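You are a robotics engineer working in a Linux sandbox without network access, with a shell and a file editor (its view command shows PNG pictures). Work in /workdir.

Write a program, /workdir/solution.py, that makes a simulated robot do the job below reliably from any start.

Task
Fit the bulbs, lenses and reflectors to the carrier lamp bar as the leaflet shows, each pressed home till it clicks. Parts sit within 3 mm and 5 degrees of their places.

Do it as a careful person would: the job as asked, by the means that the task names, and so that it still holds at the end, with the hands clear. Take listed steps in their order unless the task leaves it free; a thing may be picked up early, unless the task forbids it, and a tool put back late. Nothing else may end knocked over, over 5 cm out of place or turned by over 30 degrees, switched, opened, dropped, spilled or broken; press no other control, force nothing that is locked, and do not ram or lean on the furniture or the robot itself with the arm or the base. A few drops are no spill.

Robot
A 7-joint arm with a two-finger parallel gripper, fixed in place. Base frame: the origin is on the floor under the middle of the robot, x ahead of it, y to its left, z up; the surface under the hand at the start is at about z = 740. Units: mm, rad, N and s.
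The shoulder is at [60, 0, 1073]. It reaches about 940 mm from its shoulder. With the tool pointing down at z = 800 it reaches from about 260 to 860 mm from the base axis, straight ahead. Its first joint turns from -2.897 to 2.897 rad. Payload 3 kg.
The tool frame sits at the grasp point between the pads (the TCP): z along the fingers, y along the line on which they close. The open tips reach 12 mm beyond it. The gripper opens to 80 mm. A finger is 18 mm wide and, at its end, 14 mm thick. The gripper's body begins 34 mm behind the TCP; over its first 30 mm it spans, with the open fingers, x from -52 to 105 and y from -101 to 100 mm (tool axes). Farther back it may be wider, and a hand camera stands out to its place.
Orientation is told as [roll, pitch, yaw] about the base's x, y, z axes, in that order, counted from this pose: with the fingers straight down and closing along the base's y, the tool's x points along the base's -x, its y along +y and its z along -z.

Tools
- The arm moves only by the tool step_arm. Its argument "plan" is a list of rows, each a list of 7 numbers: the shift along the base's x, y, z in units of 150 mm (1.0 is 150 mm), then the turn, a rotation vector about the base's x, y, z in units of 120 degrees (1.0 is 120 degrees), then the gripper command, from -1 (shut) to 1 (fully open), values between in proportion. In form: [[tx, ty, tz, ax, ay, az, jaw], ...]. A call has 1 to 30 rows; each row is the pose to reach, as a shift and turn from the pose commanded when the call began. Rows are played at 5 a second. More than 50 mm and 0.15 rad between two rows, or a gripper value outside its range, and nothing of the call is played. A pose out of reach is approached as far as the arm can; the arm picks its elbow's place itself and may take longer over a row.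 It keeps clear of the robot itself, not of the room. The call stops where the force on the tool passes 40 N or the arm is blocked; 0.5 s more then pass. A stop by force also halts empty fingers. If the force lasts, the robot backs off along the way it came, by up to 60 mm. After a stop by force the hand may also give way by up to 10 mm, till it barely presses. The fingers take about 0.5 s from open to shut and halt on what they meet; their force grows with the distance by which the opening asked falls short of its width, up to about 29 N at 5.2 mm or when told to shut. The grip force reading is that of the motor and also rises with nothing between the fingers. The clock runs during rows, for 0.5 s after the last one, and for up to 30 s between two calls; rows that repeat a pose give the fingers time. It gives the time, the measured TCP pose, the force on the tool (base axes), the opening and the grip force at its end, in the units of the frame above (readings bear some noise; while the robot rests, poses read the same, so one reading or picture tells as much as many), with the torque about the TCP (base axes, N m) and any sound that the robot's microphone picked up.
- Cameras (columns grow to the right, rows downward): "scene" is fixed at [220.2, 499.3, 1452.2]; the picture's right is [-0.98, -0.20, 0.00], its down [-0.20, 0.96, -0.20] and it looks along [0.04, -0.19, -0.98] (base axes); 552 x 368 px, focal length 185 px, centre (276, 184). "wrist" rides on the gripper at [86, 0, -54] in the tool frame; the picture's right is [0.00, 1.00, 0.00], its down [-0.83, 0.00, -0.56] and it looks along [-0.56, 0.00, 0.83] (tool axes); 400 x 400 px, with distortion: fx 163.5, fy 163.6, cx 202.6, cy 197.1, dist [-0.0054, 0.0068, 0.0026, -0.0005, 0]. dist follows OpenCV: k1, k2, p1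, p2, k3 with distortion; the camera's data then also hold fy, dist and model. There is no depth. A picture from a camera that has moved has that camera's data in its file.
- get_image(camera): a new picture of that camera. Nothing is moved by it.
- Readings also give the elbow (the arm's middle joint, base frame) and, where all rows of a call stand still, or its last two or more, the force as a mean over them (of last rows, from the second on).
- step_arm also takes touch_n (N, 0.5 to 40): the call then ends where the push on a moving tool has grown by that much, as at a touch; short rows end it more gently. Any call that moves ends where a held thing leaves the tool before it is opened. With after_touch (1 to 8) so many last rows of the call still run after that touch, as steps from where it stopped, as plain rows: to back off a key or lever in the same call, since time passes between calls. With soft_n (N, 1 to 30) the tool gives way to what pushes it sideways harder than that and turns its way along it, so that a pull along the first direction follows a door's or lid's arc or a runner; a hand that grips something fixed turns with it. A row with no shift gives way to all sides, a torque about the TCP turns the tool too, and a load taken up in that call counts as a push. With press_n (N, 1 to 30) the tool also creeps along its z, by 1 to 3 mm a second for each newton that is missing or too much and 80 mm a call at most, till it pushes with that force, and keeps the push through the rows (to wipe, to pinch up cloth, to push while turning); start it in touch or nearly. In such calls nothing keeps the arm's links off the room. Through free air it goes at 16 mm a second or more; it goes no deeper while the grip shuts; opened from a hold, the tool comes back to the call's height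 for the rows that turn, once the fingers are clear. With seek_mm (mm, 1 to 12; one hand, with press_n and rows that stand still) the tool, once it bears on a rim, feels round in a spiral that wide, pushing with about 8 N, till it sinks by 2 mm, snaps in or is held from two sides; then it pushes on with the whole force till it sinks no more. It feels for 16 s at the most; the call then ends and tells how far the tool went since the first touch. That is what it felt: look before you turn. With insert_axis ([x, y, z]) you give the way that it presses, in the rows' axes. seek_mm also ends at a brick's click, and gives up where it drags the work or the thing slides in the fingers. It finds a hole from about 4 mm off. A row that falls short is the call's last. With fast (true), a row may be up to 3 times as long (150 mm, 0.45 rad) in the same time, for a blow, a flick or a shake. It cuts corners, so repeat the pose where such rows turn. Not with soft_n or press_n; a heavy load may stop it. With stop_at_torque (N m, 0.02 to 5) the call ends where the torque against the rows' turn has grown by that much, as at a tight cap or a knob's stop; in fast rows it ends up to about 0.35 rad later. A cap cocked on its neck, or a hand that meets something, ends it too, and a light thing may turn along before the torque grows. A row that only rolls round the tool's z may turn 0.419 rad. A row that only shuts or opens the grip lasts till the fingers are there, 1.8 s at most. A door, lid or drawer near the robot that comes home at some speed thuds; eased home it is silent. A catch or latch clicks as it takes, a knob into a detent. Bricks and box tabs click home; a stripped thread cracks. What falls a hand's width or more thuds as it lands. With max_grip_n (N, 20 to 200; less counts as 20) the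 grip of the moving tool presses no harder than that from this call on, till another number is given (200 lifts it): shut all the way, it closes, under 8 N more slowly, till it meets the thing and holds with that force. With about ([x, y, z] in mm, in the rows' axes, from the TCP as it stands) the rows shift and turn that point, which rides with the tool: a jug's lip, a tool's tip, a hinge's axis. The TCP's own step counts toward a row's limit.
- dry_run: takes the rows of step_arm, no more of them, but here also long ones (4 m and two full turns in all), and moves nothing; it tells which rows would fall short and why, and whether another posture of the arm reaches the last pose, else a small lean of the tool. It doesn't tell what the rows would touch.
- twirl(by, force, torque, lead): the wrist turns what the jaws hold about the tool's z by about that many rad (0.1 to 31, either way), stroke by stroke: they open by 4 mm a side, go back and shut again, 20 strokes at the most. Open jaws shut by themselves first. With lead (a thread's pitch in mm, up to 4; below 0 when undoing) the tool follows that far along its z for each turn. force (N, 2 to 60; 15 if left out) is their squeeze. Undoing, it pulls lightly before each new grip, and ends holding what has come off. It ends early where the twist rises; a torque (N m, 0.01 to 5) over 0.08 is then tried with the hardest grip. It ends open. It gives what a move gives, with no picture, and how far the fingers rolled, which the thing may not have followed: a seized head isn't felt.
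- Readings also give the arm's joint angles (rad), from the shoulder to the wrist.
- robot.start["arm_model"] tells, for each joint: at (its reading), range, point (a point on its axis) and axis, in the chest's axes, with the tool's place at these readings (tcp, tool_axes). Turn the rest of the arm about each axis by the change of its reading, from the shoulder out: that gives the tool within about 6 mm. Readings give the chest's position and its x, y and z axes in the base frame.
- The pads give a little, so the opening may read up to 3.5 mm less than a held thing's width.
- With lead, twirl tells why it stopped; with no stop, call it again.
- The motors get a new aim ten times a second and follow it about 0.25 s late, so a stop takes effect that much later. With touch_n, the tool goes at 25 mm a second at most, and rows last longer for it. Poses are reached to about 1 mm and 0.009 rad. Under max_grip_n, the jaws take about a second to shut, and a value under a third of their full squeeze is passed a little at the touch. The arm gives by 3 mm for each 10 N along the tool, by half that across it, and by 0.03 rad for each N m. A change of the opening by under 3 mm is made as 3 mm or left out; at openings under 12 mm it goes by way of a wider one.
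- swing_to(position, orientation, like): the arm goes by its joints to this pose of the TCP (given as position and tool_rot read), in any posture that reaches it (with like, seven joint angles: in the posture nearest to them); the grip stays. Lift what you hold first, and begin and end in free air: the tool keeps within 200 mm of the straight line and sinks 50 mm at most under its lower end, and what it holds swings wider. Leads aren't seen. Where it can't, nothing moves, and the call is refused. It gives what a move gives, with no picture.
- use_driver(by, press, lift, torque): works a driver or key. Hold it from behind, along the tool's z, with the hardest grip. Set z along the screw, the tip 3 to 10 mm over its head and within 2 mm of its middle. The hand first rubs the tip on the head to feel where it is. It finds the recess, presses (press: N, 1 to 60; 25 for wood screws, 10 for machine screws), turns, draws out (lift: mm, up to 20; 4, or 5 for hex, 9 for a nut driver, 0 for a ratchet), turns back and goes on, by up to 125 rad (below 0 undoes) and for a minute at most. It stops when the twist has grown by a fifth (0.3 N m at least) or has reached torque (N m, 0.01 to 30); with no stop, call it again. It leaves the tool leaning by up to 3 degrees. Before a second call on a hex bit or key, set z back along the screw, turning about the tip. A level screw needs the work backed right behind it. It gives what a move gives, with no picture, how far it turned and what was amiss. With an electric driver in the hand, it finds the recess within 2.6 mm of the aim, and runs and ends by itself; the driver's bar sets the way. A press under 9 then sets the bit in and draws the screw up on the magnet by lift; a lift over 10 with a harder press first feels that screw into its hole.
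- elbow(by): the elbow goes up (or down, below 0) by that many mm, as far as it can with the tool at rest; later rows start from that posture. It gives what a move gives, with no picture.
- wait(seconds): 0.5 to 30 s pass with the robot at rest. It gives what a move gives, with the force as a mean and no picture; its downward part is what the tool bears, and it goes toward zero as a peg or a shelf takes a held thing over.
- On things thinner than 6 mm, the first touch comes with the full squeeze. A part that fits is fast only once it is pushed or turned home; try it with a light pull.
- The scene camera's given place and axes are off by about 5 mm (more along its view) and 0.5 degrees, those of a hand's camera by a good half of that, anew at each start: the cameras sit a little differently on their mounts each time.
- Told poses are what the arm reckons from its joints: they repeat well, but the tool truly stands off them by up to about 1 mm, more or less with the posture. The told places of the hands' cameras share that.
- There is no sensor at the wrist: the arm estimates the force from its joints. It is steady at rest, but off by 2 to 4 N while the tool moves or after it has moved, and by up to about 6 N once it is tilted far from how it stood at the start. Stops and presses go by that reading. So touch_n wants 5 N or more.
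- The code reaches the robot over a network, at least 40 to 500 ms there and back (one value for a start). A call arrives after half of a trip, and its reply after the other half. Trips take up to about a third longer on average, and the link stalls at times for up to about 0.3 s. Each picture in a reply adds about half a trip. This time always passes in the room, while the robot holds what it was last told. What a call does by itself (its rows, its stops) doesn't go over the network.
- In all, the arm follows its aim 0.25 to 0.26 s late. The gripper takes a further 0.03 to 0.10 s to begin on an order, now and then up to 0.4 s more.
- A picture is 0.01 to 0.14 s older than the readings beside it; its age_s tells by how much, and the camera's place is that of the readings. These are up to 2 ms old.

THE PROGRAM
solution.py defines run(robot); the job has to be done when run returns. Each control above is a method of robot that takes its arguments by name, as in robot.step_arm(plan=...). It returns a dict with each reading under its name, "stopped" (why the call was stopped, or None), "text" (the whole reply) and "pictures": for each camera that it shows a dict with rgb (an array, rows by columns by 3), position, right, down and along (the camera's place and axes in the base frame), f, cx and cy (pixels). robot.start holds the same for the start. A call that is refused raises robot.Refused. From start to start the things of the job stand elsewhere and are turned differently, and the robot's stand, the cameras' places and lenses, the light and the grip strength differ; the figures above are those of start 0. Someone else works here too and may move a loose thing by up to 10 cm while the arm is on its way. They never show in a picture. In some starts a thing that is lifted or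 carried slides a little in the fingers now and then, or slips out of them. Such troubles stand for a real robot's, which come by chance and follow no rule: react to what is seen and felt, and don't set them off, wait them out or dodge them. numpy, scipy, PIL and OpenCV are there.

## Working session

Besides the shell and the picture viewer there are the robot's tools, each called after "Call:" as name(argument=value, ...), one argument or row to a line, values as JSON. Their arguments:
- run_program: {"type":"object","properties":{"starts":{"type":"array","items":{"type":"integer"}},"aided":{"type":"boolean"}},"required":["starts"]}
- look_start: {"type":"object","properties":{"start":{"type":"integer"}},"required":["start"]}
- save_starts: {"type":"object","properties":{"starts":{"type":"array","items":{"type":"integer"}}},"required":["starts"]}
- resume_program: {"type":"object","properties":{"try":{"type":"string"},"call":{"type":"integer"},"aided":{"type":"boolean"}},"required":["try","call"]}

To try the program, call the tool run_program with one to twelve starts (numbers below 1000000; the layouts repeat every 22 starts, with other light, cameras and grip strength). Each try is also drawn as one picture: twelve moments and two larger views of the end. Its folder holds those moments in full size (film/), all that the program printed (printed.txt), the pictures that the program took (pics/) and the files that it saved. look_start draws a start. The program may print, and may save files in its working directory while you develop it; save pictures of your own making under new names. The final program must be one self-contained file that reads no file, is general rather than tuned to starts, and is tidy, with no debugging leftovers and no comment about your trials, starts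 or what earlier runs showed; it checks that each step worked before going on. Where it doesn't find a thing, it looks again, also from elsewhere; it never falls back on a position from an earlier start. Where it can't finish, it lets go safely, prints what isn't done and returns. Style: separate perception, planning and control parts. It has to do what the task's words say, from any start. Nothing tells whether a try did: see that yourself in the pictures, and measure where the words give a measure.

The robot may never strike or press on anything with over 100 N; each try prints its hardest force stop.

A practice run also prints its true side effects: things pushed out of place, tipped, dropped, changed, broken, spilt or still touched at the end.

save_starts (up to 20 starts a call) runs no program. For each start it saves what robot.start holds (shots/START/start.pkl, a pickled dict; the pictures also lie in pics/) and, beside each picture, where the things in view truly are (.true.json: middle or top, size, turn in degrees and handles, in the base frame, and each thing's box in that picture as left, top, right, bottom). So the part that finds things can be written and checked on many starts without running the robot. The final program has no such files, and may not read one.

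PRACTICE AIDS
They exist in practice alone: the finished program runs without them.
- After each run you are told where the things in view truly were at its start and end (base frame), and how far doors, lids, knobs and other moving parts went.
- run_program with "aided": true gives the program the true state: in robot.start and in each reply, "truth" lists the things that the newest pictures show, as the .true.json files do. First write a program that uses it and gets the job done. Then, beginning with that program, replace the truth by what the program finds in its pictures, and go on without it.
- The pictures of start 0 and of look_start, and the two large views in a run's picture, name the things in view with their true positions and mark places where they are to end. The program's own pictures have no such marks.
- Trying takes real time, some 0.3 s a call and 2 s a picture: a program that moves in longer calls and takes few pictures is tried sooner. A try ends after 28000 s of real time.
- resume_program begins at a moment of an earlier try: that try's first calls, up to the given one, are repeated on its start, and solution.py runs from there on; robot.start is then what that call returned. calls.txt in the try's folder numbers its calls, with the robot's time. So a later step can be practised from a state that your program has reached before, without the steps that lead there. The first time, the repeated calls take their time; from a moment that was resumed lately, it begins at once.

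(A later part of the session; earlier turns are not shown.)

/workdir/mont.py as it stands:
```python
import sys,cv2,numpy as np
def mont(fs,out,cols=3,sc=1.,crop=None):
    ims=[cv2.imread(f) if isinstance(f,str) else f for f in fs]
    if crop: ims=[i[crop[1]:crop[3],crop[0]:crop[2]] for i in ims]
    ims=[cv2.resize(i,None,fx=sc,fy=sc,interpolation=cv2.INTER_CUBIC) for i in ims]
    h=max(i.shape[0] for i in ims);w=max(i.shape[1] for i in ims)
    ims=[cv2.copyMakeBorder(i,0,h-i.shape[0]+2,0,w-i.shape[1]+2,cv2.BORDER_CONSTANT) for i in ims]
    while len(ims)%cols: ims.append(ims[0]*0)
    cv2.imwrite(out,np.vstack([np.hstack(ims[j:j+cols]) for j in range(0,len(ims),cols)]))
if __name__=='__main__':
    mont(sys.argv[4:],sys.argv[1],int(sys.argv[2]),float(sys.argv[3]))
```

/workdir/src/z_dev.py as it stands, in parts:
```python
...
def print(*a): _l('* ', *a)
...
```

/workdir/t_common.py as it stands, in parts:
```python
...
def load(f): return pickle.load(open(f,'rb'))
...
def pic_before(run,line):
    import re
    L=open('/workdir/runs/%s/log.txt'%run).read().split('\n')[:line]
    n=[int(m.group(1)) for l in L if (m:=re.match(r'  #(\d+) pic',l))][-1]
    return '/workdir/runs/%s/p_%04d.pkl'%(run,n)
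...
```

```bash
cd /workdir && cat src/c_planning.py
```

```text
# ======================================================================================
# Planning
# ======================================================================================

class Kinematics:
    """The arm's model; every method takes many postures at once."""

    def __init__(self, start):
        model = start["arm_model"]
        chest = Pose(np.array(start["chest position"], float), np.array(start["chest axes"], float).T)
        self.at = np.array(model["at"], float)
        self.low, self.high = np.array(model["range"], float).T
        self.low[3] = max(self.low[3], 0.45)    # with a straighter elbow the reach shrinks again
        self.points = chest(model["point"])
        axes = np.array(model["axis"], float) @ chest.R.T
        self.axes = axes / np.linalg.norm(axes, axis=1)[:, None]
        self.tool = chest @ Pose(np.array(model["tcp"], float), turn(turn_of(np.array(model["tool_axes"], float).T)))
        self.shoulder = self.points[0]
        chain = np.array([*self.points[[0, 3, 4]], self.tool([0, 0, FINGER_TIP])])
        self.span = np.linalg.norm(np.diff(chain, axis=0), axis=1).sum()

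    def forward(self, joints):
        """The tool's places and axes, and each joint's point and axis."""
        R, shift = np.tile(np.eye(3), (len(joints), 1, 1)), np.zeros((len(joints), 3))
        points, axes = np.empty((2, len(joints), 7, 3))
        for j in range(7):
            points[:, j], axes[:, j] = R @ self.points[j] + shift, R @ self.axes[j]
            angle, cross = (joints[:, j] - self.at[j])[:, None, None], np.cross(np.eye(3), self.axes[j])
            R = R @ (np.eye(3) + np.sin(angle) * cross + (1 - np.cos(angle)) * (cross @ cross))
            shift = points[:, j] - R @ self.points[j]
        return R @ self.tool.p + shift, R @ self.tool.R, points, axes

    def pose(self, joints):
        p, R, _, _ = self.forward(joints[None])
        return Pose(p[0], R[0])

    def solve(self, p, R, seeds, easing=0):
        """Postures near the seeds and whether each reaches its pose; easing rounds draw them off the joints' ends."""
        joints = seeds.copy()
        middle, half = (self.low + self.high) / 2, (self.high - self.low) / 2
        for k in range(easing + 10):
            at, facing, points, axes = self.forward(joints)
            miss = np.c_[(p - at) / 300, turn_of(R @ facing.transpose(0, 2, 1))]
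            slopes = np.concatenate([np.cross(axes, at[:, None] - points) / 300, axes], axis=2)
            inverse = slopes @ np.linalg.inv(slopes.transpose(0, 2, 1) @ slopes + 1e-3 * np.eye(6))
            spread = (joints - middle) / half
            ease = -0.15 * (3 * spread ** 7 + spread * [0, 0, 1.5, 0, 0.1, 0, 0]) * (k < easing)
            step = ease + (inverse @ (miss - (ease[:, None] @ slopes)[:, 0])[..., None])[..., 0]
            step /= np.maximum(1, abs(step).max(1) / 0.35)[:, None]
            joints = np.clip(joints + step, self.low + 0.1, self.high - 0.1)
        return joints, np.linalg.norm(miss, axis=1) < 0.003

    def seeds(self, p, R, wrist):
        """First guesses with the elbow up and the wrist's two bending joints as given."""
        joints = np.tile([0.0, 0.7, 0.0, 1.9, *wrist, 0.0], (len(p), 1))
        joints[:, 0] = np.arctan2(p[:, 1] - self.shoulder[1], p[:, 0] - self.shoulder[0])
        left = self.forward(joints)[1].transpose(0, 2, 1) @ R
        middle = (self.low[6] + self.high[6]) / 2
        joints[:, 6] = middle + wrap(np.arctan2(left[:, 1, 0] - left[:, 0, 1], left[:, 0, 0] + left[:, 1, 1]) - middle)
        return joints

    def strain(self, joints):
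        """A cost for postures near the joints' ends, with the elbow swung out or the wrist turned over."""
        margin = np.minimum(joints - self.low, self.high - joints)
        return 12 * np.square(np.maximum(0.45 - margin, 0)).sum(1) + 0.4 * abs(joints[:, 2]) + 0.1 * abs(joints[:, 4])


def box_skin(low, high, spacing=7.0):
    """Points on the faces of a box."""
    lines = [np.linspace(a, b, int(np.ceil((b - a) / spacing)) + 1) for a, b in zip(low, high)]
    points = np.array(list(itertools.product(*lines)))
    return points[np.any(np.isclose(points, low) | np.isclose(points, high), axis=1)]


BODY_CORNERS = np.vstack([box_corners(*box) for box in BODY_BOXES])
BODY_SKIN = np.vstack([box_skin(*box) for box in BODY_BOXES])
FINGER_SKIN = np.vstack([box_skin(*box, 5.0) for box in finger_boxes(0.0)])


def finger_skin(opening):
    half = len(FINGER_SKIN) // 2
    return FINGER_SKIN + np.repeat([[0, -opening / 2, 0], [0, opening / 2, 0]], half, axis=0)


def finger_depth(facing, opening):
    """How far the lowest corner of the fingers lies under the TCP."""
    return float(-(finger_skin(opening) @ facing[2]).min())


def clears_table(facing, height, opening):
    """Whether the hand is clear of the table with the TCP at this height over it."""
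    return height + (BODY_CORNERS @ facing[2]).min() > 4.5 and height > finger_depth(facing, opening) + 1


def clearance(points, solids, limit=30.0):
    """The least distance from the points to the solids, up to the limit."""
    low, high = points.min(0), points.max(0)
    least = limit
    for solid in solids:
        if np.linalg.norm(solid.middle - np.clip(solid.middle, low, high)) < solid.radius + limit:
            least = min(least, float((solid.normals @ points.T - solid.offsets[:, None]).max(0).min()))
    return least


@dataclass(frozen=True, eq=False)
class Load:
    """A part in the hand."""
    kind: Kind
    pose: Pose              # in the tool frame
    width: float            # between the pads
    rough: bool = False     # the pads may also hold it askew, at another width
    lie: np.ndarray = field(default_factory=lambda: np.eye(3))  # how it is turned when it is laid down

    def fills(self, gap):
        """Whether it is what holds the pads this far apart."""
        return gap > 5 if self.rough else -4.5 < gap - self.width < 2.5

    def skin(self):
        half = np.array(self.kind.size) / 2
        return self.pose(box_skin(-half, half, 10.0))


@dataclass(frozen=True, eq=False)
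class Reach:
    """A pose of the hand for some work, and the way to it: down from a hover pose."""
    pose: Pose
    opening: float
    cost: float
    load: Load = None           # what the hand will hold, or holds
    hover: Pose = None
    posture: np.ndarray = None  # at the hover pose


def cheapest_first(reaches):
    return sorted(reaches, key=lambda reach: reach.cost)


PITCHES = (0, -10, 10, -20, 20, -30, 30, 40, 48)    # of the hand near the table, in degrees


class Planner:
    """Chooses grasps, views and routes that the arm reaches without touching anything."""

    GAP = 3.0           # least distance from the hand to a thing
    CRUISE = 64.0       # least height over the table on the way, so that a lens passes under
    RELEASE = 12.0      # how far the fingers open to leave a part on the table
    FRICTION = 0.94     # of a cover on the table, at most

    def __init__(self, kinematics, scene):
        self.kinematics, self.scene = kinematics, scene
        self.arm_gap = 8.0      # least distance from the arm to a thing

    # ---- Clearance and reach ----

    def room(self, pose, opening, solids):
        """The hand's clearance at work; the fingertips alone may come close to what lies under them."""
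        body, fingers = pose(BODY_SKIN), pose(finger_skin(opening))
        if fingers[:, 2].min() < self.scene.table + 0.9 or body[:, 2].min() < self.scene.table + 4:
            return -1.0
        return min(clearance(body, solids, 14.0), clearance(fingers + 2.5 * UP, solids, 14.0))

    def arm_room(self, joints):
        """The clearance of wrist and forearm from the low things on the table, and from the tall ones."""
        p, R, points, axes = self.kinematics.forward(joints)
        balls = [(p - back * R[:, :, 2], radius) for back, radius in WRIST_BALLS]
        balls += [(points[:, 4] - back * axes[:, 4] + out * axes[:, 5], radius) for back, out, radius in FOREARM_BALLS]
        middles, radii = np.array([middle for middle, _ in balls]), np.array([[radius] for _, radius in balls])
        lenses = [part.solid() for part in self.scene.loose if part.kind.family == "lens"]
        tall = self.scene.leaflet_solids() + self.scene.fitted_solids() + lenses
        distances = [solid.distance(middles) for solid in tall]
        return (np.min(distances + [middles[..., 2] - self.scene.table - SOCKET_TOP], axis=0) - radii).min(0)

    def hover_over(self, pose, skin):
        """The lowest pose straight above from which the hand can travel."""
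        points, solids = pose(skin), self.scene.solids()
        rise = max(0.0, self.scene.table + self.CRUISE + 4 - points[:, 2].min())
        while rise < 160 and clearance(points + rise * UP, solids) < 18:
            rise += 8
        return pose.shifted(rise * UP)

    def hand_skin(self, opening, load=None):
        return np.vstack([BODY_SKIN, finger_skin(opening)] + ([load.skin()] if load else []))

    def postures(self, poses, now):
        """For each pose the best posture and its cost, which is infinite where there is none."""
        p, R = np.array([pose.p for pose in poses]), np.array([pose.R for pose in poses])
        seeds = [self.kinematics.seeds(p, R, wrist) for wrist in ((0, 0.8), (1.7, 0.7), (-1.7, 0.7), (0, -0.3))]
        seeds.append(np.tile(now, (len(p), 1)))
        joints, reached = self.kinematics.solve(np.vstack([p] * len(seeds)), np.vstack([R] * len(seeds)),
                                                np.vstack(seeds), easing=30)
        cost = self.kinematics.strain(joints) + 0.25 * np.linalg.norm(joints - now, axis=1)
        cost = np.where(reached & (self.arm_room(joints) > self.arm_gap), cost, np.inf).reshape(len(seeds), -1)
        return joints.reshape(len(seeds), -1, 7)[cost.argmin(0), np.arange(len(p))], cost.min(0)

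    def choose(self, options, now, solids, accept=None, gap=GAP, patience=200):
        """The best of these reaches that is clear, within reach and accepted, with its hover pose; or None.

        The options come cheapest first; no more than patience of them are put to accept.
        """
        clear = (replace(option, cost=option.cost + 0.15 * (14 - room))
                 for option in options if (room := self.room(option.pose, option.opening, solids)) >= gap)
        while some := list(itertools.islice(clear, 40)):
            joints, costs = self.postures([option.pose for option in some], now)
            for i in np.argsort(costs + [option.cost for option in some])[:np.isfinite(costs).sum()]:
                hover = self.hover_over(some[i].pose, self.hand_skin(some[i].opening, some[i].load))
                posture, reached = self.kinematics.solve(hover.p[None], hover.R[None], joints[i][None], easing=6)
                reach = replace(some[i], hover=hover, posture=posture[0])
                if reached[0] and (accept is None or accept(reach)):
                    return reach
                if (patience := patience - 1) == 0:
                    return None
        return None

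    # ---- Routes ----

    def route(self, start, goal, opening, load):
        """Postures to swing through from start to goal, or None."""
        skin, solids = self.hand_skin(opening, load)[::2], self.scene.solids()

        def rooms(joints):
            p, R, _, _ = self.kinematics.forward(joints)
            clouds = [skin @ facing.T + at for at, facing in zip(p, R)]
            floor = self.scene.table + self.CRUISE - 15
            return np.minimum(self.arm_room(joints) + 10,
                              [min(clearance(cloud, solids), cloud[:, 2].min() - floor) for cloud in clouds])

        def passable(a, b):
            joints = np.linspace(a, b, int(abs(b - a).max() / 0.05) + 3)
            p = self.kinematics.forward(joints)[0]
            strays = np.linalg.norm(p - np.linspace(p[0], p[-1], len(p)), axis=1).max()
            sinks = min(p[0, 2], p[-1, 2]) - p[:, 2].min()
            return strays < 130 and sinks < 35 and rooms(joints).min() >= need

        def between(a, b, depth):
            if passable(a, b):
                return [b]
            if depth == 0:
                return None
            ends = self.kinematics.forward(np.array([a, b]))[0] - self.kinematics.shoulder
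            middle = (a + b) / 2
            azimuth = bearing(ends[0]) + wrap(bearing(ends[1]) - bearing(ends[0])) / 2
            radius, height = np.hypot(ends[:, 0], ends[:, 1]).mean(), ends[:, 2].max()
            places = self.kinematics.shoulder + [max(radius - pull, 420) * heading(azimuth) + (height + rise) * UP
                                                 for rise, pull in ((15, 0), (50, 30), (100, 70), (170, 140))]
            seeds = np.tile(middle, (len(places), 1))
            vias, _ = self.kinematics.solve(places, self.kinematics.pose(middle).R[None], seeds)
            for via in vias[rooms(vias) >= need]:
                first = between(a, via, depth - 1)
                second = first and between(via, b, depth - 1)
                if second:
                    return first + second
            return None

        need = min(13.0, rooms(np.array([start, goal])).min() - 3)
        return next(filter(None, (between(start, goal, depth) for depth in range(4))), None)

    # ---- Views ----

    def outward(self, point):
        return bearing(point - self.kinematics.shoulder)

    def view(self, options, now):
        """The best of these (camera place, tool axes, cost) as a reach, or None."""
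        skin, solids = self.hand_skin(80.0), self.scene.solids()

        def free(pose):
            points = pose(skin)
            return clearance(points, solids) > 20 and points[:, 2].min() > self.scene.table + self.CRUISE + 4

        reaches = cheapest_first(Reach(Pose(eye - R @ CAMERA_AT, R), 80.0, cost) for eye, R, cost in options)
        return self.choose((reach for reach in reaches if free(reach.pose)), now, solids)

    def view_from_above(self, point, now, height=165.0, unlike=None):
        """A view of this place, from as nearly straight above as the arm can; turned well away from the pose unlike."""
        out, options = self.outward(point), []
        for back, higher, swing, tip in itertools.product((0, 50, 110, 190), (0, 60), range(-150, 151, 30), (20, 8)):
            eye = np.array([*point[:2], self.scene.table + height + higher]) - back * heading(out)
            slant = np.arctan2(back, height + higher)
            pitch = deg(tip + 8) - slant * np.cos(deg(swing))
            R = hand_axes(out + deg(swing), pitch, -slant * np.sin(deg(swing)) * 0.5)
            if unlike is None or np.linalg.norm(turn_of(R @ unlike.R.T)) > deg(70):
                options.append((eye, R, back / 25 + higher / 40 + abs(swing) / 400))
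        return self.view(options, now)

    def view_at(self, point, yaw, pitch, distance, now):
        """A view with this place in the middle of the picture, from about this direction."""
        options = []
        for swing, tip, farther in itertools.product((0, -15, 15, -30, 30), (0, -8, 8, -16), (0, 40, 90)):
            R = hand_axes(yaw + deg(swing), pitch + deg(tip))
            eye = point - R @ CAMERA_ALONG * (distance + farther)
            options.append((eye, R, abs(swing) / 8 + abs(tip) / 4 + farther / 20))
        return self.view(options, now)

    def views_round(self, point, distance, now):
        """Slanting views of this place from as many sides as the arm reaches."""
        yaws = self.outward(point) + deg([-90, 0, 90, 180])
        return filter(None, (self.view_at(point, yaw, deg(-6), distance, now) for yaw in yaws))

    # ---- Grasps ----

    def grasp(self, part, facing, offset, height, width, cost, play, rough=False):
        """A grasp with the TCP so far off the part's middle and so high, or as low as the fingertips allow."""
        spot, opening = part.pose([*offset, 0]), min(80.0, width + play)
        height = max(height, finger_depth(facing, max(opening, width + self.RELEASE)) + 1.5)
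        pose = Pose(np.array([*spot[:2], part.floor + height]), facing)
        # The closing pads turn the part square to them.
        squared = about_z(wrap(bearing(facing[:, 1]) - part.pose.yaw, np.pi / 2)) @ part.pose.R
        held = Pose(spot - squared @ [*offset, 0], squared)
        return Reach(pose, opening, cost, Load(part.kind, pose.inverse() @ held, width, rough))

    def fitting_grasps(self, part):
        """Grasps from which the part can be fitted."""
        kind, yaw = part.kind, part.pose.yaw
        if kind.family == "bulb":
            # The hand leans over the glass, so that a quarter turn stands the bulb on its stem.
            return [self.grasp(part, hand_axes(yaw, deg(pitch)), (max(8.0, BULB_GRIP - kind.seat), 0), 0, kind.size[1],
                               abs(pitch - 45) / 6 + (18 - play) / 8, play)
                    for pitch, play in itertools.product((45, 41, 49), (18, 11))]
        if kind.family == "lens":
            return [self.grasp(part, hand_axes(yaw + swing, deg(pitch)), (0, 0), height, kind.size[1],
                               abs(pitch) / 10 + (height - 36) / 20 + (24 - play) / 10, play)
                    for swing, pitch, height, play in itertools.product((0, np.pi), (0, -12, 12), (36, 45), (24, 12))]
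        return [self.grasp(part, hand_axes(deg(swing)), (0, 0), 14.5, kind.size[1], (20 - play) / 10, play)
                for swing, play in itertools.product(range(0, 360, 15), (20, 10))]

    def usual_grasp(self, kind, lie=np.eye(3)):
        """The best grasp for what comes next, for a part that lies like this with room all round."""
        part = Part(kind, Pose(self.scene.bar.p + kind.depth(lie) * UP, lie))
        return cheapest_first(self.righting_grasps(part) if kind.turns_needed(lie) else self.fitting_grasps(part))[0]

    def moving_grasps(self, part, cramped=False):
        """Grasps that serve to lay the part elsewhere; with cramped, also those that hold it less surely."""
        kind, yaw = part.kind, part.pose.yaw
        length, width, height = kind.size
        if part.upset:
            return self.righting_grasps(part)
        if kind.family == "reflector":
            ways, heights = [(swing, (0, 0), width, 0.0, 14) for swing in range(0, 360, 15)], (0,)
        elif kind.family == "bulb":
            # Pads that close askew turn the bulb as they meet it.
            ways = [(swing + askew, (along, 0), width, abs(askew) / 8 + (6 - along) / 6, play + abs(askew) * 0.35)
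                    for swing in (0, 180) for askew in (0, -20, 20, -40, 40) for along in (6, 0) for play in (14, 8)]
            ways += [(swing + askew, (0, aside), length, 4 + abs(aside) / 4 + abs(askew) / 12, play)
                     for swing in (90, 270) for askew in (0, -25, 25) for aside in (0, -5, 5) for play in (12, 7)]
            heights = (0, height / 2 + 8)
        else:
            inset = length / 2 - 18
            ways = [(swing + askew, (along, 0), width, abs(askew) / 8 + abs(along) / 30, 26 if askew else 18)
                    for swing in ((0, 90, 180, 270) if length == width else (0, 180))
                    for askew in (0, -20, 20) for along in ((0,) if length == width else (0, -inset, inset))]
            heights = (36, 44)
        grasps = [self.grasp(part, hand_axes(yaw + deg(swing), deg(pitch)), offset, z, span,
                             cost + abs(pitch) / 20 + z / 40 - play / 30, play, rough=True)
                  for (swing, offset, span, cost, play), pitch, z in itertools.product(ways, PITCHES, heights)]
        return grasps + self.slanting_grasps(part) if cramped and kind.family == "bulb" else grasps

    def slanting_grasps(self, part):
        """Grasps of a bulb from any side, also with the hand leaning sideways."""
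        corners, grasps = np.vstack([part.kind.shell, *part.kind.cap]), []
        for swing, pitch, roll, aside in itertools.product(range(0, 360, 10), PITCHES, (0, -11, 11), (0, -4, 4)):
            facing = hand_axes(part.pose.yaw + deg(swing), deg(pitch), deg(roll))
            ahead, across = heading(deg(swing)), heading(deg(swing + 90))
            extent = corners @ across
            offset = (3 * ahead[0] + aside) * ahead + (extent.min() + extent.max()) / 2 * across
            cost = 6 + 3 * abs(np.sin(deg(2 * swing))) + abs(pitch) / 20 + abs(roll) / 8 + abs(aside) / 3
            width = part.kind.size[0 if abs(across[0]) > 0.71 else 1]
            grasps.append(self.grasp(part, facing, offset[:2], 0, width, cost, np.ptp(extent) + 6 - width, rough=True))
        return grasps

    def righting_grasps(self, part):
        """Grasps with which an upset cover can be laid upright, or else nearer to that."""
        kind, grasps = part.kind, []
        for lie, pitch in itertools.product(kind.lies(), range(-39, 61, 3)):
            hold = self.hold_on(kind, lie.T @ hand_axes(0.0, deg(pitch)))
            turns, width = kind.turns_needed(lie), kind.size[2 if abs(lie[1, 2]) > 0.5 else 1]
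            if hold is None or turns > kind.turns_needed(part.pose.R):
                continue
            pose = part.pose @ hold
            down, roll = -pose.R[2, 2], abs(pose.R[2, 1])
            if (down > 0.47 and roll < 0.7 and clears_table(pose.R, pose.p[2] - self.scene.table, width)
                    and clears_table(lie @ hold.R, kind.depth(lie) + lie[2] @ hold.p, width)):
                cost = 10 * turns + 4 * roll + 4 * (2 - down - np.cos(deg(pitch)))
                load = Load(kind, hold.inverse(), width, rough=True, lie=lie)
                grasps += [Reach(pose, min(80.0, width + play), cost - play / 10, load) for play in (24, 13)]
        return grasps

    @staticmethod
    def hold_on(kind, facing):
        """The hand's pose in a cover's frame, on the side that it comes from; None if the pads would find no hold."""
        back = -facing[:, 2]
        side = np.sign(back) * (abs(back) > 0.25)
        if kind.family == "reflector":
            return Pose(np.array([2.5 * back[0], 2.5 * back[1], 11 * side[2]]), facing)
        if abs(facing[2, 1]) < 0.5:
            return Pose(side * (np.array(kind.size) / 2 - 14), facing)
        # One pad lies across the open side, where only a corner of the rim bears it.
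        return Pose(side * (np.array(kind.size) / 2 - 3.5), facing) if abs(back[:2]).min() > 0.5 else None

    def pick(self, part, grasps, now, without=(), accept=None, gap=GAP, patience=200):
        """The best of these grasps, or None."""
        own = [part.solid()]
        sparing = (grasp for grasp in cheapest_first(grasps) if clearance(grasp.pose(BODY_SKIN), own) > 2)
        return self.choose(sparing, now, self.scene.solids(without=(part, *without)), accept, gap, patience)

    def pick_to_fit(self, part, side, now):
        """The best grasp with which the part can be taken and fitted as it lies, or None."""
        if part.upset:
            return None
        return self.pick(part, self.fitting_grasps(part), now, patience=12,
                         accept=lambda grasp: self.fitting(grasp.load, side, grasp.posture, (part,)))

    # ---- Placings ----

    def fitting(self, load, side, now, without=()):
        """The reach that puts a held part in its place on the bar, or None."""
        place = self.scene.place(load.kind, side)
        swings = (0, 180) if load.kind.family == "lens" else range(0, 360, 10)
        options = [Reach(Pose(place.p, about_z(deg(swing)) @ place.R) @ load.pose.inverse(), load.width + 8, 0.0, load)
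                   for swing in swings]
        return self.choose(options, now, self.scene.solids(without))

    def free_poses(self, load, near, avoid, solids):
        """Poses in which a held part may be laid on the table, with their costs, cheapest first."""
        kind = load.kind
        spots = self.scene.spots + kind.depth(load.lie) * UP
        radius = np.hypot(*(spots - self.kinematics.shoulder)[:, :2].T)
        free = np.min([solid.distance(spots) for solid in solids], axis=0) - kind.size[0] / 2
        cost = np.linalg.norm(spots - near, axis=1) / 200 + abs(radius - 560) / 80 - np.minimum(free, 60) / 25
        if avoid is not None:
            cost += 4 * ramp(-self.scene.bar_solids()[0].distance(spots), -120, -60)
            free[np.linalg.norm(spots - avoid, axis=1) < 190] = 0
        usable = np.flatnonzero((free > 12) & (radius > 340) & (radius < 780))
        for i, swing in itertools.product(usable[np.argsort(cost[usable])], range(-150, 181, 30)):
            yield Pose(spots[i], about_z(self.outward(spots[i]) + deg(swing)) @ load.lie), cost[i]

    def laying(self, load, now, near, ready=False, avoid=None, without=()):
        """The reach that lays a held part on a free spot of the table, or None.

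        With ready, the usual grasp can take it from there; with avoid, it lies well off that place and the bar.
        """
        solids = self.scene.solids(without)

        def holding(load, opening, poses):
            return (Reach(pose @ load.pose.inverse(), opening, cost, load) for pose, cost in poses)

        def lay_at(poses):
            return self.choose(holding(load, load.width + self.RELEASE, poses), now, solids)

        def lay_for(grasp):
            return lay_at([(grasp.pose @ grasp.load.pose, 0.0)])

        poses = self.free_poses(load, near, avoid, solids)
        if not ready:
            return lay_at(poses)
        usual = self.usual_grasp(load.kind, load.lie)
        grasp = self.choose(holding(usual.load, usual.opening, poses), now, solids, lay_for, gap=6.5, patience=60)
        return grasp and lay_for(grasp)

    def draws(self, part, solids):
        """Shifts that bring a part nearer to the robot without taking it into a thing or off the table."""
        half, out = np.array(part.kind.size) / 2, self.outward(part.pose.p)
        skin = part.pose(box_skin(-half, half, 10.0))

        def astray(shift):
            return np.hypot(*(self.scene.spots - part.pose.p - shift)[:, :2].T).min()

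        def free_shift(way):
            blocked = (run for run in range(10, 80, 10)
                       if clearance(skin + run * way, solids) < need or astray(run * way) > leeway)
            return (next(blocked, 80) - 10) * way

        need, leeway = min(10.0, clearance(skin, solids) - 1), max(30.0, astray(0.0))
        shifts = [free_shift(-heading(out + deg(swing))) for swing in range(-70, 71, 10)]
        return [shift for shift in shifts if -shift @ heading(out) > 12]

    def pressing(self, point):
        """Reaches that press on this place with the back corner of a fingertip; its side would slide."""
        for swing, lean, spin, sense in itertools.product((0, -15, 15), (25, 35, 43, 50, 56), (90, 60, 120, 25, 155),
                                                          (-1, 1)):
            facing = hand_axes(self.outward(point) + deg(swing), -deg(lean)) @ about_z(deg(sense * spin))
            corners = FINGER_SKIN @ facing.T
            tip = corners[corners[:, 2] < corners[:, 2].min() + 1].mean(0)
            yield Reach(Pose(point - tip, facing), 0.0, lean / 30 + abs(spin - 90) / 60)

    def dragging(self, part, now, without=()):
        """The reach that sets a fingertip on a far cover, and the shift that brings it nearer; or None.

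        Where the arm reaches, it presses so far back that the cover slides rather than tips over its leading edge.
        """
        solids, body, middle = self.scene.solids(without=(part, *without)), part.solid(), part.pose.p
        shifts = self.draws(part, solids) if part.has_flat_top and part.floor < self.scene.table + 1 else []
        rise = part.kind.depth(part.pose.R) * UP

        def worth(spot, shift):
            tips = body.distance(spot + self.FRICTION * 2 * rise[2] * shift / np.linalg.norm(shift)) > 0
            return -shift @ heading(self.outward(middle)) * (0.15 if tips else 1) - 0.2 * flat_distance(spot, middle)

        spots = [middle + [x, y, 0] for x, y in itertools.product(range(-42, 43, 6), repeat=2)]
        spots = [spot for spot in spots if shifts and body.distance(spot) < -5.9
                 and np.linalg.norm(spot + rise - self.kinematics.shoulder) < self.kinematics.span - 3]
        options = [(spot, max(shifts, key=lambda shift: worth(spot, shift))) for spot in spots]
        for spot, shift in sorted(options, key=lambda option: -worth(*option)):
            reach = self.choose(cheapest_first(self.pressing(spot + rise)), now, solids, lambda reach: all(
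                self.room(reach.pose.shifted(t * shift), 0.0, solids) >= self.GAP for t in (0.25, 0.5, 0.75, 1.0)))
            if reach is not None:
                return reach, shift
        return None

    def touching(self, point, now):
        """The reach that sets the shut fingertips upright on this place of the bar, or None."""
        place, out = point + FINGER_TIP * UP, self.outward(point)
        options = [Reach(Pose(place, hand_axes(out + deg(swing))), 0.0, abs(swing) / 90)
                   for swing in range(-90, 91, 30)]
        return self.choose(cheapest_first(options), now, self.scene.leaflet_solids())
```

```bash
cd /workdir && cat src/z_dev.py; cat ed.py; cat summ.py; ls runs | tail -40; sed -n 480,505p src/b_perception.py
```

```text
# ---- dev only ----
import pickle, time, traceback
_LOG = open('log.txt', 'w', buffering=1)
_print = print
def _l(*a): _print(*a, file=_LOG)
_r = lambda v, n=1: np.round(np.asarray(v, float), n).tolist()
_STD = {'stopped','text','time_s','position','tool_rot','wrist_force','moment','gripper_width','grasp_force','joint angles','elbow',"joints allow a turn about the tool's z of",'chest position','chest axes','truth','pictures','mean force','stops so far'}
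class _Spy:
    def __init__(s, robot): s.r = robot; s.start = robot.start; s.Refused = robot.Refused; s.n = 0; s.job = None; s.t = 0; s.truth = None
    def __getattr__(s, name):
        def call(**kw):
            s.n += 1
            try: d = getattr(s.r, name)(**kw)
            except s.r.Refused as e: _l('  #%d' % s.n, name, 'REFUSED', str(e)[:200]); raise
            if name == 'get_image': d = {**s.last, **d}
            s.last = d; s.t = d['time_s']; ex = {k: v for k, v in d.items() if k not in _STD}
            if name == 'get_image':
                c = dict(d['pictures'][kw['camera']]); c['p'] = np.array(d['position']); c['R'] = Rotation.from_euler('xyz', d['tool_rot']).as_matrix() @ FINGERS_DOWN
                c['truth'] = s.truth = d.get('truth'); c['width'] = d['gripper_width']; j = s.job; c['joints'] = d['joint angles']
                if j and j.scene:
                    sc = j.scene; f = lambda p: (p.p, p.R)
                    c['scene'] = dict(bar=f(sc.bar), mount=sc.mount, leaflet=sc.leaflet and (f(sc.leaflet[0]), sc.leaflet[1]), blocks=[f(b) for b in sc.blocks], loose=[(p.kind.name, f(p.pose), p.quality, p.detail, 0, p.upset, p.doubt) for p in sc.loose], fitted=[(k.name, x) for k, x in sc.fitted], load=j.hand and j.hand.load and (j.hand.load.kind.name, f(j.hand.load.pose), j.hand.load.width))
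                pickle.dump(c, open('p_%04d.pkl' % s.n, 'wb')); _l('  #%d pic' % s.n)
            elif name != 'wait':
                o = {k: v for k, v in kw.items() if k not in ('plan', 'position', 'orientation', 'like')}
                w = 'by %s' % _r(np.array(kw['plan'][-1][:3]) * 150) if 'plan' in kw else 'dq %.2f' % abs(np.array(d['joint angles']) - kw.get('like', 0)).max()
                _l('  #%d %.0fs' % (s.n, s.t), name[:5], w, o or '', 'p', d['position'], 'F', d['wrist_force'], 'w', d['gripper_width'], 'q', _r(d['joint angles']), (d['stopped'] or '')[:70], ex or '')
            return d
        return call
def _wrap(cls, name, after=None):
    f = getattr(cls, name)
    def g(self, *a, **k):
        _l('>', name, *[(x.kind.name, _r(x.pose.p), round(np.degrees(x.pose.yaw)), 'q%.2f' % x.quality) if isinstance(x, Part) else x.name if isinstance(x, Kind) else ('cost %.1f' % x.cost, _r(x.pose.p), 'z', _r(x.pose.R[:, 2], 2), x.opening) if isinstance(x, Reach) else _r(x.p) if isinstance(x, Pose) else x if isinstance(x, (int, float)) else '' for x in a])
        try: r = f(self, *a, **k)
        except Trouble as e: _l('! TROUBLE in', name, e, 'call', SPY.n); raise
        if after: after(self, r, *a)
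        return r
    setattr(cls, name, g)
def _true(kind, p):
    T = [t for t in SPY.truth or [] if kind.name in t['name']]
    return min(T, key=lambda t: np.linalg.norm(t['centre'] - p)) if T else None
def _insp(job, ok, part):
    t = _true(part.kind, part.pose.p)
    _l('= inspect', ok, part.kind.name, _r(part.pose.p), 'q%.2f' % part.quality, t and ('err', _r(part.pose.p - t['centre']), round(np.degrees(wrap(part.pose.yaw - deg(t['yaw']), np.pi))), t['tilt']))
def _held(tag):
    def f(hand, *a):
        if AIDED and hand.load:
            hand.arm.picture(); p = hand.arm.pose @ hand.load.pose; t = _true(hand.load.kind, p.p)
            _l('= held', tag, hand.load.kind.name, t and (_r((t['centre'] - p.p) @ hand.arm.pose.R), 'world', _r(t['centre'] - p.p), 'tilt', t['tilt']))
    return f
def _surv(job, r):
    sc = job.scene; _l('= survey bar', _r(sc.bar.p), _r(np.degrees(sc.bar.yaw)), 'mount', _r(sc.mount[:3]), 'leaflet', _r(sc.leaflet[0].p, 0), round(sc.leaflet[1]), 'blocks', len(sc.blocks), [(p.kind.name, round(p.quality, 2)) for p in sc.loose])
def _bar(job, r):
    T = [t for t in SPY.truth or [] if 'carrier' in t['name']]; b = job.scene.bar
    _l('= bar', _r(b.p[:2]), _r(np.degrees(b.yaw), 2), T and ('err', _r((b.p - T[0]['centre']) @ b.R)[:2], _r(np.degrees(wrap(b.yaw - deg(T[0]['yaw']))), 2)), len(job.scene.loose))
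for _n in ('move_part', 'make_ready', 'search', 'free_hand', 'fit', 'clear_away', 'confirm'): _wrap(Job, _n)
def _exam(job, pose, part):
    t = _true(part.kind, (pose or part.pose).p)
    _l('= examine', part.kind.name, pose and (_r(job.scene.bar.local(pose.p), 0), 'tilt', round(np.degrees(np.arccos(np.clip(pose.R[2, 2], -1, 1))))), t and ('true', t['tilt'], _r((pose or part.pose).p - t['centre'], 0)))
_wrap(Job, 'examine', _exam); _wrap(Hand, 'touch', lambda h, r, *a: _l('= touch %.1f' % r, 'tip %.1f' % (h.arm.pose.p[2] - FINGER_TIP - BAR_TOP - 740)))
_wrap(Job, 'inspect', _insp); _wrap(Job, 'survey', lambda j, r, *a: _surv(j, r)); _wrap(Job, 'check_bar', _bar)
_wrap(Hand, 'take', _held('lifted')); _wrap(Hand, 'travel', _held('moved')); _wrap(Hand, 'lay'); _wrap(Hand, 'drag'); _wrap(Hand, 'seek'); _wrap(Hand, 'push')
_wrap(Hand, 'feel_down', lambda h, r, *a: _l('= felt %.1f' % r))
_wrap(Hand, 'insert', lambda h, r, *a: _l('= insert', h.load and h.load.kind.name, 'off', _r(h.arm.pose.p - a[0].p)))
def print(*a): _l('* ', *a)
_init = Job.__init__
def _ji(self, robot): _init(self, robot); robot.job = self
Job.__init__ = _ji
_run = run
def run(robot):
    global SPY, AIDED
    SPY = _Spy(robot); AIDED = robot.start.get('truth') is not None; t = time.process_time()
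    try: globals().get('experiment', _run)(SPY)
    except Exception: _l(traceback.format_exc()); _print(traceback.format_exc()[-200:])
    _print(len(SPY.job.scene.fitted), 'fitted; calls', SPY.n, 'sim %.0f' % SPY.t, 'cpu %.0f' % (time.process_time() - t))
def sub(path, pairs):
    s=open(path).read()
    for a,b in pairs:
        if isinstance(a,tuple):
            i=s.index(a[0]); j=s.index(a[1],i) if a[1] else len(s); s=s[:i]+b+s[j:]
        else:
            assert s.count(a)==1,(path,a,s.count(a)); s=s.replace(a,b)
    open(path,'w').write(s)
# compact summary of runs: summ.py runs...
import sys,re,numpy as np
for d in sys.argv[1:]:
    L=open(d.rstrip('/')+'/log.txt').read().split('\n'); out=[]; felt=[]; bar=[]; ins=[]
    for i,l in enumerate(L,1):
        if l.startswith('* ') and 'All parts' not in l: out.append('\n    %d:%s\n   '%(i,l[2:110]))
        elif l.startswith('> lay'): out.append('m')
        elif l.startswith('= examine'): out.append('\n    %d:%s '%(i,re.sub(r"[(),']|\.0",'',l[10:])))
        elif l.startswith('= touch'): out.append('(%s)'%l[2:])
        elif l.startswith('> drag'): out.append('D')
        elif l.startswith('> seek'): out.append('s')
        elif l.startswith('> push'): out.append('p')
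        elif l.startswith('> clear'): out.append('C')
        elif l.startswith('= insert'): out.append('|')
        elif l.startswith('= inspect False'): out.append('(x%d)'%i)
        elif l.startswith('Trace'): out.append('CRASH%d'%i)
        elif 'thud' in l: out.append('THUD%d'%i)
        elif 'REFUSED' in l: out.append('R%d'%i)
        elif re.search(r'stopped',l) and 'touch_n' not in l and 'seek' not in l: out.append('STOP%d'%i)
        if (m:=re.match(r"= bar .*'err', \[(.*?), (.*?)\], (.*?)\)",l)): bar.append([float(x) for x in m.groups()])
        if (m:=re.match(r"= inspect True.*'err', \[(.*?), (.*?),",l)): ins.append(np.hypot(*[float(x) for x in m.groups()]))
    print(d.split('/')[1],''.join(out),*(['bar',np.abs(bar).max(0)] if bar else []),*(['insp %.1f'%max(ins)] if ins else []))
028_start3
028_start7
029_start123
029_start128
029_start131
029_start132
029_start133
029_start134
029_start135
029_start136
029_start137
029_start138
029_start139
029_start140
030_start141
030_start142
030_start143
030_start144
030_start145
030_start146
030_start147
030_start148
030_start149
030_start150
030_start151
030_start152
031_start153
031_start154
031_start155
031_start156
031_start157
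031_start158
031_start159
031_start160
031_start161
031_start162
031_start163
031_start164
032_start164
033_start164
    return seen > 0.9 and share < 0.25


def has_moved(view, part):
    """Whether a near view shows the part off its known pose; the more often that was wrong, the more it takes."""
    share, seen = colour_share(view, part, ~view.free)
    fit = fit_part(view, part.kind, part.pose, ~view.free)
    lever = 10 if part.kind.family == "bulb" else 0.4 * part.kind.size[0]
    off = max(flat_distance(fit.pose.p, part.pose.p), lever * abs(wrap(fit.pose.yaw - part.pose.yaw)))
    return seen > 0.3 and share < 0.45 - 0.15 * part.failures or fit.quality > 0.8 and off > 5.5 + 4 * part.failures


def sag_of(view, part):
    """How far a held lens hangs under the pose in which it was gripped."""
    outline = Outline(view, part.kind, part.pose, ~view.free, 30)
    return min(range(0, 29, 2), key=lambda sag: np.square(outline.misses(part.pose.shifted(-sag * UP))).sum())


def face_grid(kind, x, y, face):
    """Points on the top of a lens (face 1) or across its open side (face -1), in its own frame."""
    x, y = np.meshgrid(x, y)
    return np.dstack([x, y, np.full(x.shape, face * kind.size[2] / 2)])


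def ribbing(view, kind, pose):
    """How strongly the top of a lens shows ribs that run across it."""
```

```bash
cd /workdir && for d in runs/032_start164 runs/033_start164; do echo $d; ls $d | head -8; grep -n "^= held\|^\* \|^! \|^= insert\|^> fit\|^= felt\|^> lay" $d/log.txt | sed -n '1,400p' | awk '/fit amber lens/{f=1} f' | cut -c1-200 | head -40; done
```

```text
runs/032_start164
calls.txt
film
film.png
pics
printed.txt
solution.py
runs/033_start164
calls.txt
film
film.png
pics
printed.txt
solution.pygrep: runs/032_start164/log.txt: No such file or directory
grep: runs/033_start164/log.txt: No such file or directory
```

```bash
cd /workdir && for d in runs/031_start164 runs/032_start164 runs/033_start164; do echo $d; cat $d/printed.txt | cut -c1-250 | head -30; wc -l $d/calls.txt; done
```

```text
runs/031_start164
left amber lens: the amber lens did not click, -15.5 mm over its seat
left amber lens: no table was felt under the part
left amber lens: no table was felt under the part
left amber lens: no table was felt under the part
left amber lens: no table was felt under the part
left amber lens: no table was felt under the part
left amber lens: no table was felt under the part
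left amber lens: no table was felt under the part
left amber lens: the amber lens has slipped out of the fingers
All parts are fitted and clicked home.
771 runs/031_start164/calls.txt
runs/032_start164
start [700.2, 303.2, 845.9] [0.0, -0.002, 0.921] 52.8 32.4 [1.8, 0.4, -1.7]
carrier lamp bar [684.0, -100.0, 759.0] -90.0 0
amber bulb [683.0, 155.0, 789.0] -59.0 0
amber lens [701.0, 304.0, 812.0] 53.0 0
amber lens [888.0, -307.0, 765.0] -19.0 0
391 runs/032_start164/calls.txt
runs/033_start164
start [684.8, 155.7, 856.7] [0.002, -0.009, 1.569] 52.8 32.4 [0.8, 1.9, 1.1]
carrier lamp bar [684.0, -100.0, 759.0] -90.0 0
amber bulb [683.0, 155.0, 789.0] -59.0 0
amber lens [685.0, 179.0, 827.0] 90.0 54
amber lens [888.0, -307.0, 765.0] -19.0 0
395 runs/033_start164/calls.txt
```

```bash
cd /workdir && ls runs/032_start164/pics | tail -5; ls runs/033_start164/pics | tail -3; cat t_sag.py | head -40; grep -n "def colour_share" -A22 src/b_perception.py; grep -n "^class View" -A75 src/b_perception.py
```

```text
439_wrist.json
439_wrist.png
444_wrist.json
444_wrist.png
from t_common import *
import re
from PIL import Image
from multiprocessing import Pool
def one(d):
    out=[]; L=open(d+'/log.txt').read().split('\n')
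    for i,l in enumerate(L):
        if re.match(r'= held \w+ \w+ lens',l):
            try: f=pic_before(d[5:],i+1); c=load(f); sc=scene_from(c); n,P,w=c['scene']['load']
            except Exception as e: continue
            v=view(f,sc.mount); p=Part(KN[n],v.hand@Pose(*P))
            T=[t for t in c['truth'] or [] if n in t['name']]
            if not T: continue
            t=min(T,key=lambda t:np.linalg.norm(t['centre']-p.pose.p)); s=sag_of(v,p)
            q=Outline(v,p.kind,p.pose,~v.free,30).quality(p.pose.shifted(-s*UP))
            out.append((d[5:],i+1,l.split()[2],n,round(p.pose.R[2,2],2),round(p.pose.p[2]-t['centre'][2],1),t['tilt'],s,round(q,2)))
    return out
if __name__=='__main__':
    R=sum(Pool(2).map(one,[d for d in sorted(glob.glob('runs/0[12]*')) if d[5:8]>='016' and glob.glob(d+'/log.txt')]),[])
    pickle.dump(R,open('/tmp/sag.pkl','wb'))
    U=[r for r in R if r[4]>.99]; print(len(R),len(U),'err',np.percentile([r[7]-r[5] for r in U],[0,1,5,50,95,99,100]),'q',np.percentile([r[8] for r in U],[0,1,5,50]))
    for r in R:
        if r[7]>6 or abs(r[5])>7: print(r)
    for run,pos,rot in (('032_start164',[700.2,303.2,845.9],[0,-.002,.921]),('033_start164',[684.8,155.7,856.7],[.002,-.009,1.569])):
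        f=glob.glob('runs/%s/pics/4*_wrist.json'%run)[0]; c=json.load(open(f)); c['rgb']=np.array(Image.open(f[:-4]+'png').convert('RGB'))
        H=Pose(np.array(pos),Rotation.from_euler('xyz',rot).as_matrix()@FINGERS_DOWN); v=View(c,H,52.8)
        p=Part(AMBER_LENS,flat_pose(*(H.p-11*UP),rot[2])); s=sag_of(v,p); print(run,s,Outline(v,p.kind,p.pose,~v.free,30).quality(p.pose.shifted(-s*UP)))
464:def colour_share(view, part, hidden):
465-    """How much of a part's outline shows its colour, and how much of it is in sight."""
466-    outline = Outline(view, part.kind, part.pose, hidden, 3)
467-    shell = outside(view.project(part.pose(part.kind.shell)), outline.pixels) < 0
468-    return (float((shell * outline.weight * outline.colour).sum() / ((shell * outline.weight).sum() + 1e-9)),
469-            float((shell * outline.seen).sum() / (shell.sum() + 1e-9)))
470-
471-
472-def is_gone(view, scene, part):
473-    """Whether a view shows clearly that the part is no longer where it was."""
474-    if view.detail(part.pose.p) < 0.4 or not view.sample(view.grey, part.pose.p[None])[1][0]:
475-        return False
476-    sight = np.linspace(part.pose.p, view.camera.p, 60)
477-    if any(solid.distance(sight).min() < 4 for solid in scene.solids(without=(part,))):
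478-        return False
479-    share, seen = colour_share(view, part, ~view.free)
480-    return seen > 0.9 and share < 0.25
481-
482-
483-def has_moved(view, part):
484-    """Whether a near view shows the part off its known pose; the more often that was wrong, the more it takes."""
485-    share, seen = colour_share(view, part, ~view.free)
486-    fit = fit_part(view, part.kind, part.pose, ~view.free)
7:class View:
8-    """A picture with its camera's model and its colours as seen against the table's wood."""
9-
10-    WOOD = np.array([0.2, 0.33, 4.75])
11-
12-    def __init__(self, picture, hand=None, opening=80.0):
13-        self.rgb = np.asarray(picture["rgb"], np.float32)
14-        self.told = Pose(np.array(picture["position"], float),
15-                         np.array([picture["right"], picture["down"], picture["along"]], float).T)
16-        self.camera, self.hand, self.opening = self.told, hand, opening
17-        self.focal = np.array([picture["f"], picture.get("fy", picture["f"])], float)
18-        self.centre = np.array([picture["cx"], picture["cy"]], float)
19-        self.distortion = np.array(picture.get("dist", np.zeros(5)), float)
20-        self.free = np.ones(self.rgb.shape[:2], bool)
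21-        self._sort_colours()
22-        self.mount(np.zeros(6))
23-
24-    def mounted(self, error):
25-        """The camera's pose, given its mounting error: a shift and a turn in its own axes."""
26-        return self.told @ Pose(error[:3], turn(error[3:]))
27-
28-    def mount(self, error):
29-        """Take up the mounting error, and mark the pixels that the hand itself hides."""
30-        self.camera = self.mounted(error)
31-        if self.hand is None:
32-            return self
33-        hidden = np.zeros(self.free.shape, np.uint8)
34-        for box in finger_boxes(self.opening):
35-            outline = cv2.convexHull(self.project(self.hand(box_corners(*box))).astype(np.float32))
36-            cv2.fillConvexPoly(hidden, np.round(outline).astype(np.int32), 1)
37-        hidden[int(self.project(self.hand([26.0, 0.0, -34.0]))[1]) - 6:] = 1
38-        self.free = cv2.dilate(hidden, np.ones((7, 7), np.uint8)) == 0
39-        return self
40-
41-    def _sort_colours(self):
42-        red, green, blue = np.log(cv2.GaussianBlur(self.rgb, (0, 0), 0.6) + 4).transpose(2, 0, 1)
43-        self.grey = cv2.GaussianBlur(self.rgb.mean(2), (0, 0), 0.6)
44-        tones = np.dstack([red - green, green - blue, np.log(self.grey + 4)])
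45-        woody = np.all(abs(tones - self.WOOD) < [0.17, 0.15, 0.9], axis=2)
46-        wood = np.median(tones[woody], axis=0) if woody.mean() > 0.1 else self.WOOD
47-        self.redness, self.yellowness, self.lightness = (tones - wood).astype(np.float32).transpose(2, 0, 1)
48-        warmth = self.redness + self.yellowness
49-        shade = np.clip(-self.lightness, 0.0, 1.9)
50-        vivid = ramp(warmth - shade * (0.2 + 0.17 * shade), 0.4, 0.85)     # wood looks warmer in the shade
51-        ambery = ramp(self.yellowness / np.maximum(warmth, 0.1), 0.15, 0.4)
52-        neutral = ramp(-warmth, 0.12, 0.32)
53-        dark = ramp(-self.lightness, 0.7, 1.3)
54-        white = neutral * ramp(self.lightness, -0.35, 0.05)
55-        narrow_dark = ramp(cv2.morphologyEx(self.lightness, cv2.MORPH_BLACKHAT, np.ones((11, 11), np.uint8)), 0.2, 0.7)
56-        glare = np.maximum(ramp(-self.yellowness, 0.1, 0.2) * ramp(self.lightness, -0.5, -0.1),
57-                           ramp(self.lightness, 0.25, 0.4))
58-        self.share = {"red": vivid * (1 - ambery), "amber": vivid * ambery, "white": white, "dark": dark * (1 - vivid),
59-                      "cap": np.maximum(narrow_dark, neutral - white), "glare": glare * (1 - vivid),
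60-                      "black": ramp(shade * (0.2 + 0.17 * shade) - warmth, 0.2, 0.5) * ramp(shade, 0.2, 0.5),
61-                      "wood": (1 - vivid) * (1 - neutral) * (1 - dark) * ramp(self.yellowness, -0.17, -0.09)}
62-
63-    def project(self, points, camera=None):
64-        local = (camera or self.camera).local(points)
65-        depth = np.maximum(local[..., 2], 1.0)
66-        x, y = np.clip(local[..., 0] / depth, -2.5, 2.5), np.clip(local[..., 1] / depth, -2.5, 2.5)
67-        k1, k2, p1, p2, k3 = self.distortion
68-        r2 = x * x + y * y
69-        radial = 1 + r2 * (k1 + r2 * (k2 + r2 * k3))
70-        bent = np.stack([x * radial + 2 * p1 * x * y + p2 * (r2 + 2 * x * x),
71-                         y * radial + p1 * (r2 + 2 * y * y) + 2 * p2 * x * y], axis=-1)
72-        return bent * self.focal + self.centre
73-
74-    def rays(self, pixels):
75-        matrix = np.array([[self.focal[0], 0, self.centre[0]], [0, self.focal[1], self.centre[1]], [0, 0, 1]])
76-        ideal = cv2.undistortPoints(np.asarray(pixels, float).reshape(-1, 1, 2), matrix, self.distortion)[:, 0]
77-        return np.c_[ideal, np.ones(len(ideal))] @ self.camera.R.T
78-
79-    def on_plane(self, pixels, height):
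80-        """Where the rays of these pixels meet the level plane at this height."""
81-        rays = self.rays(pixels)
82-        return self.camera.p + rays * ((height - self.camera.p[2]) / np.minimum(rays[:, 2], -1e-3))[:, None]
```

```bash
cd /workdir && export OMP_NUM_THREADS=1 OPENBLAS_NUM_THREADS=1 && cat > t_sagv.py <<'E'
from t_common import *
from PIL import Image
R=pickle.load(open('/tmp/sag.pkl','rb'))
U=[r for r in R if r[4]>.99 and r[2]=='lifted']
ims=[]
sel=[r for r in U if r[3]=='amber lens'][:30:10]+[r for r in U if r[3]=='red lens'][:20:10]+sorted(U,key=lambda r:-r[5])[:1]
for r in sel:
    c=load(pic_before(r[0],r[1])); ims.append(np.array(c['rgb'],np.uint8)); print(r)
for run in ('032_start164','033_start164'):
    f=glob.glob('runs/%s/pics/4*_wrist.png'%run)[0]; ims.append(np.array(Image.open(f).convert('RGB')))
Image.fromarray(np.vstack([np.hstack(ims[:4]),np.hstack(ims[4:8])])).resize((1200,600)).save('v/a.png')
E
python t_sagv.py
```

```text
('016_start51', 595, 'lifted', 'amber lens', np.float64(1.0), np.float64(-0.5), 0, 22, 0.95)
('017_start58', 588, 'lifted', 'amber lens', np.float64(1.0), np.float64(-0.4), 0, 0, 0.87)
('017_start64', 643, 'lifted', 'amber lens', np.float64(1.0), np.float64(0.2), 0, 22, 0.95)
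('016_start51', 646, 'lifted', 'red lens', np.float64(1.0), np.float64(-0.3), 0, 28, 0.4)
('017_start58', 836, 'lifted', 'red lens', np.float64(1.0), np.float64(0.0), 0, 18, 0.78)
('022_start63', 734, 'lifted', 'amber lens', np.float64(1.0), np.float64(2.5), 0, 10, 0.91)
```

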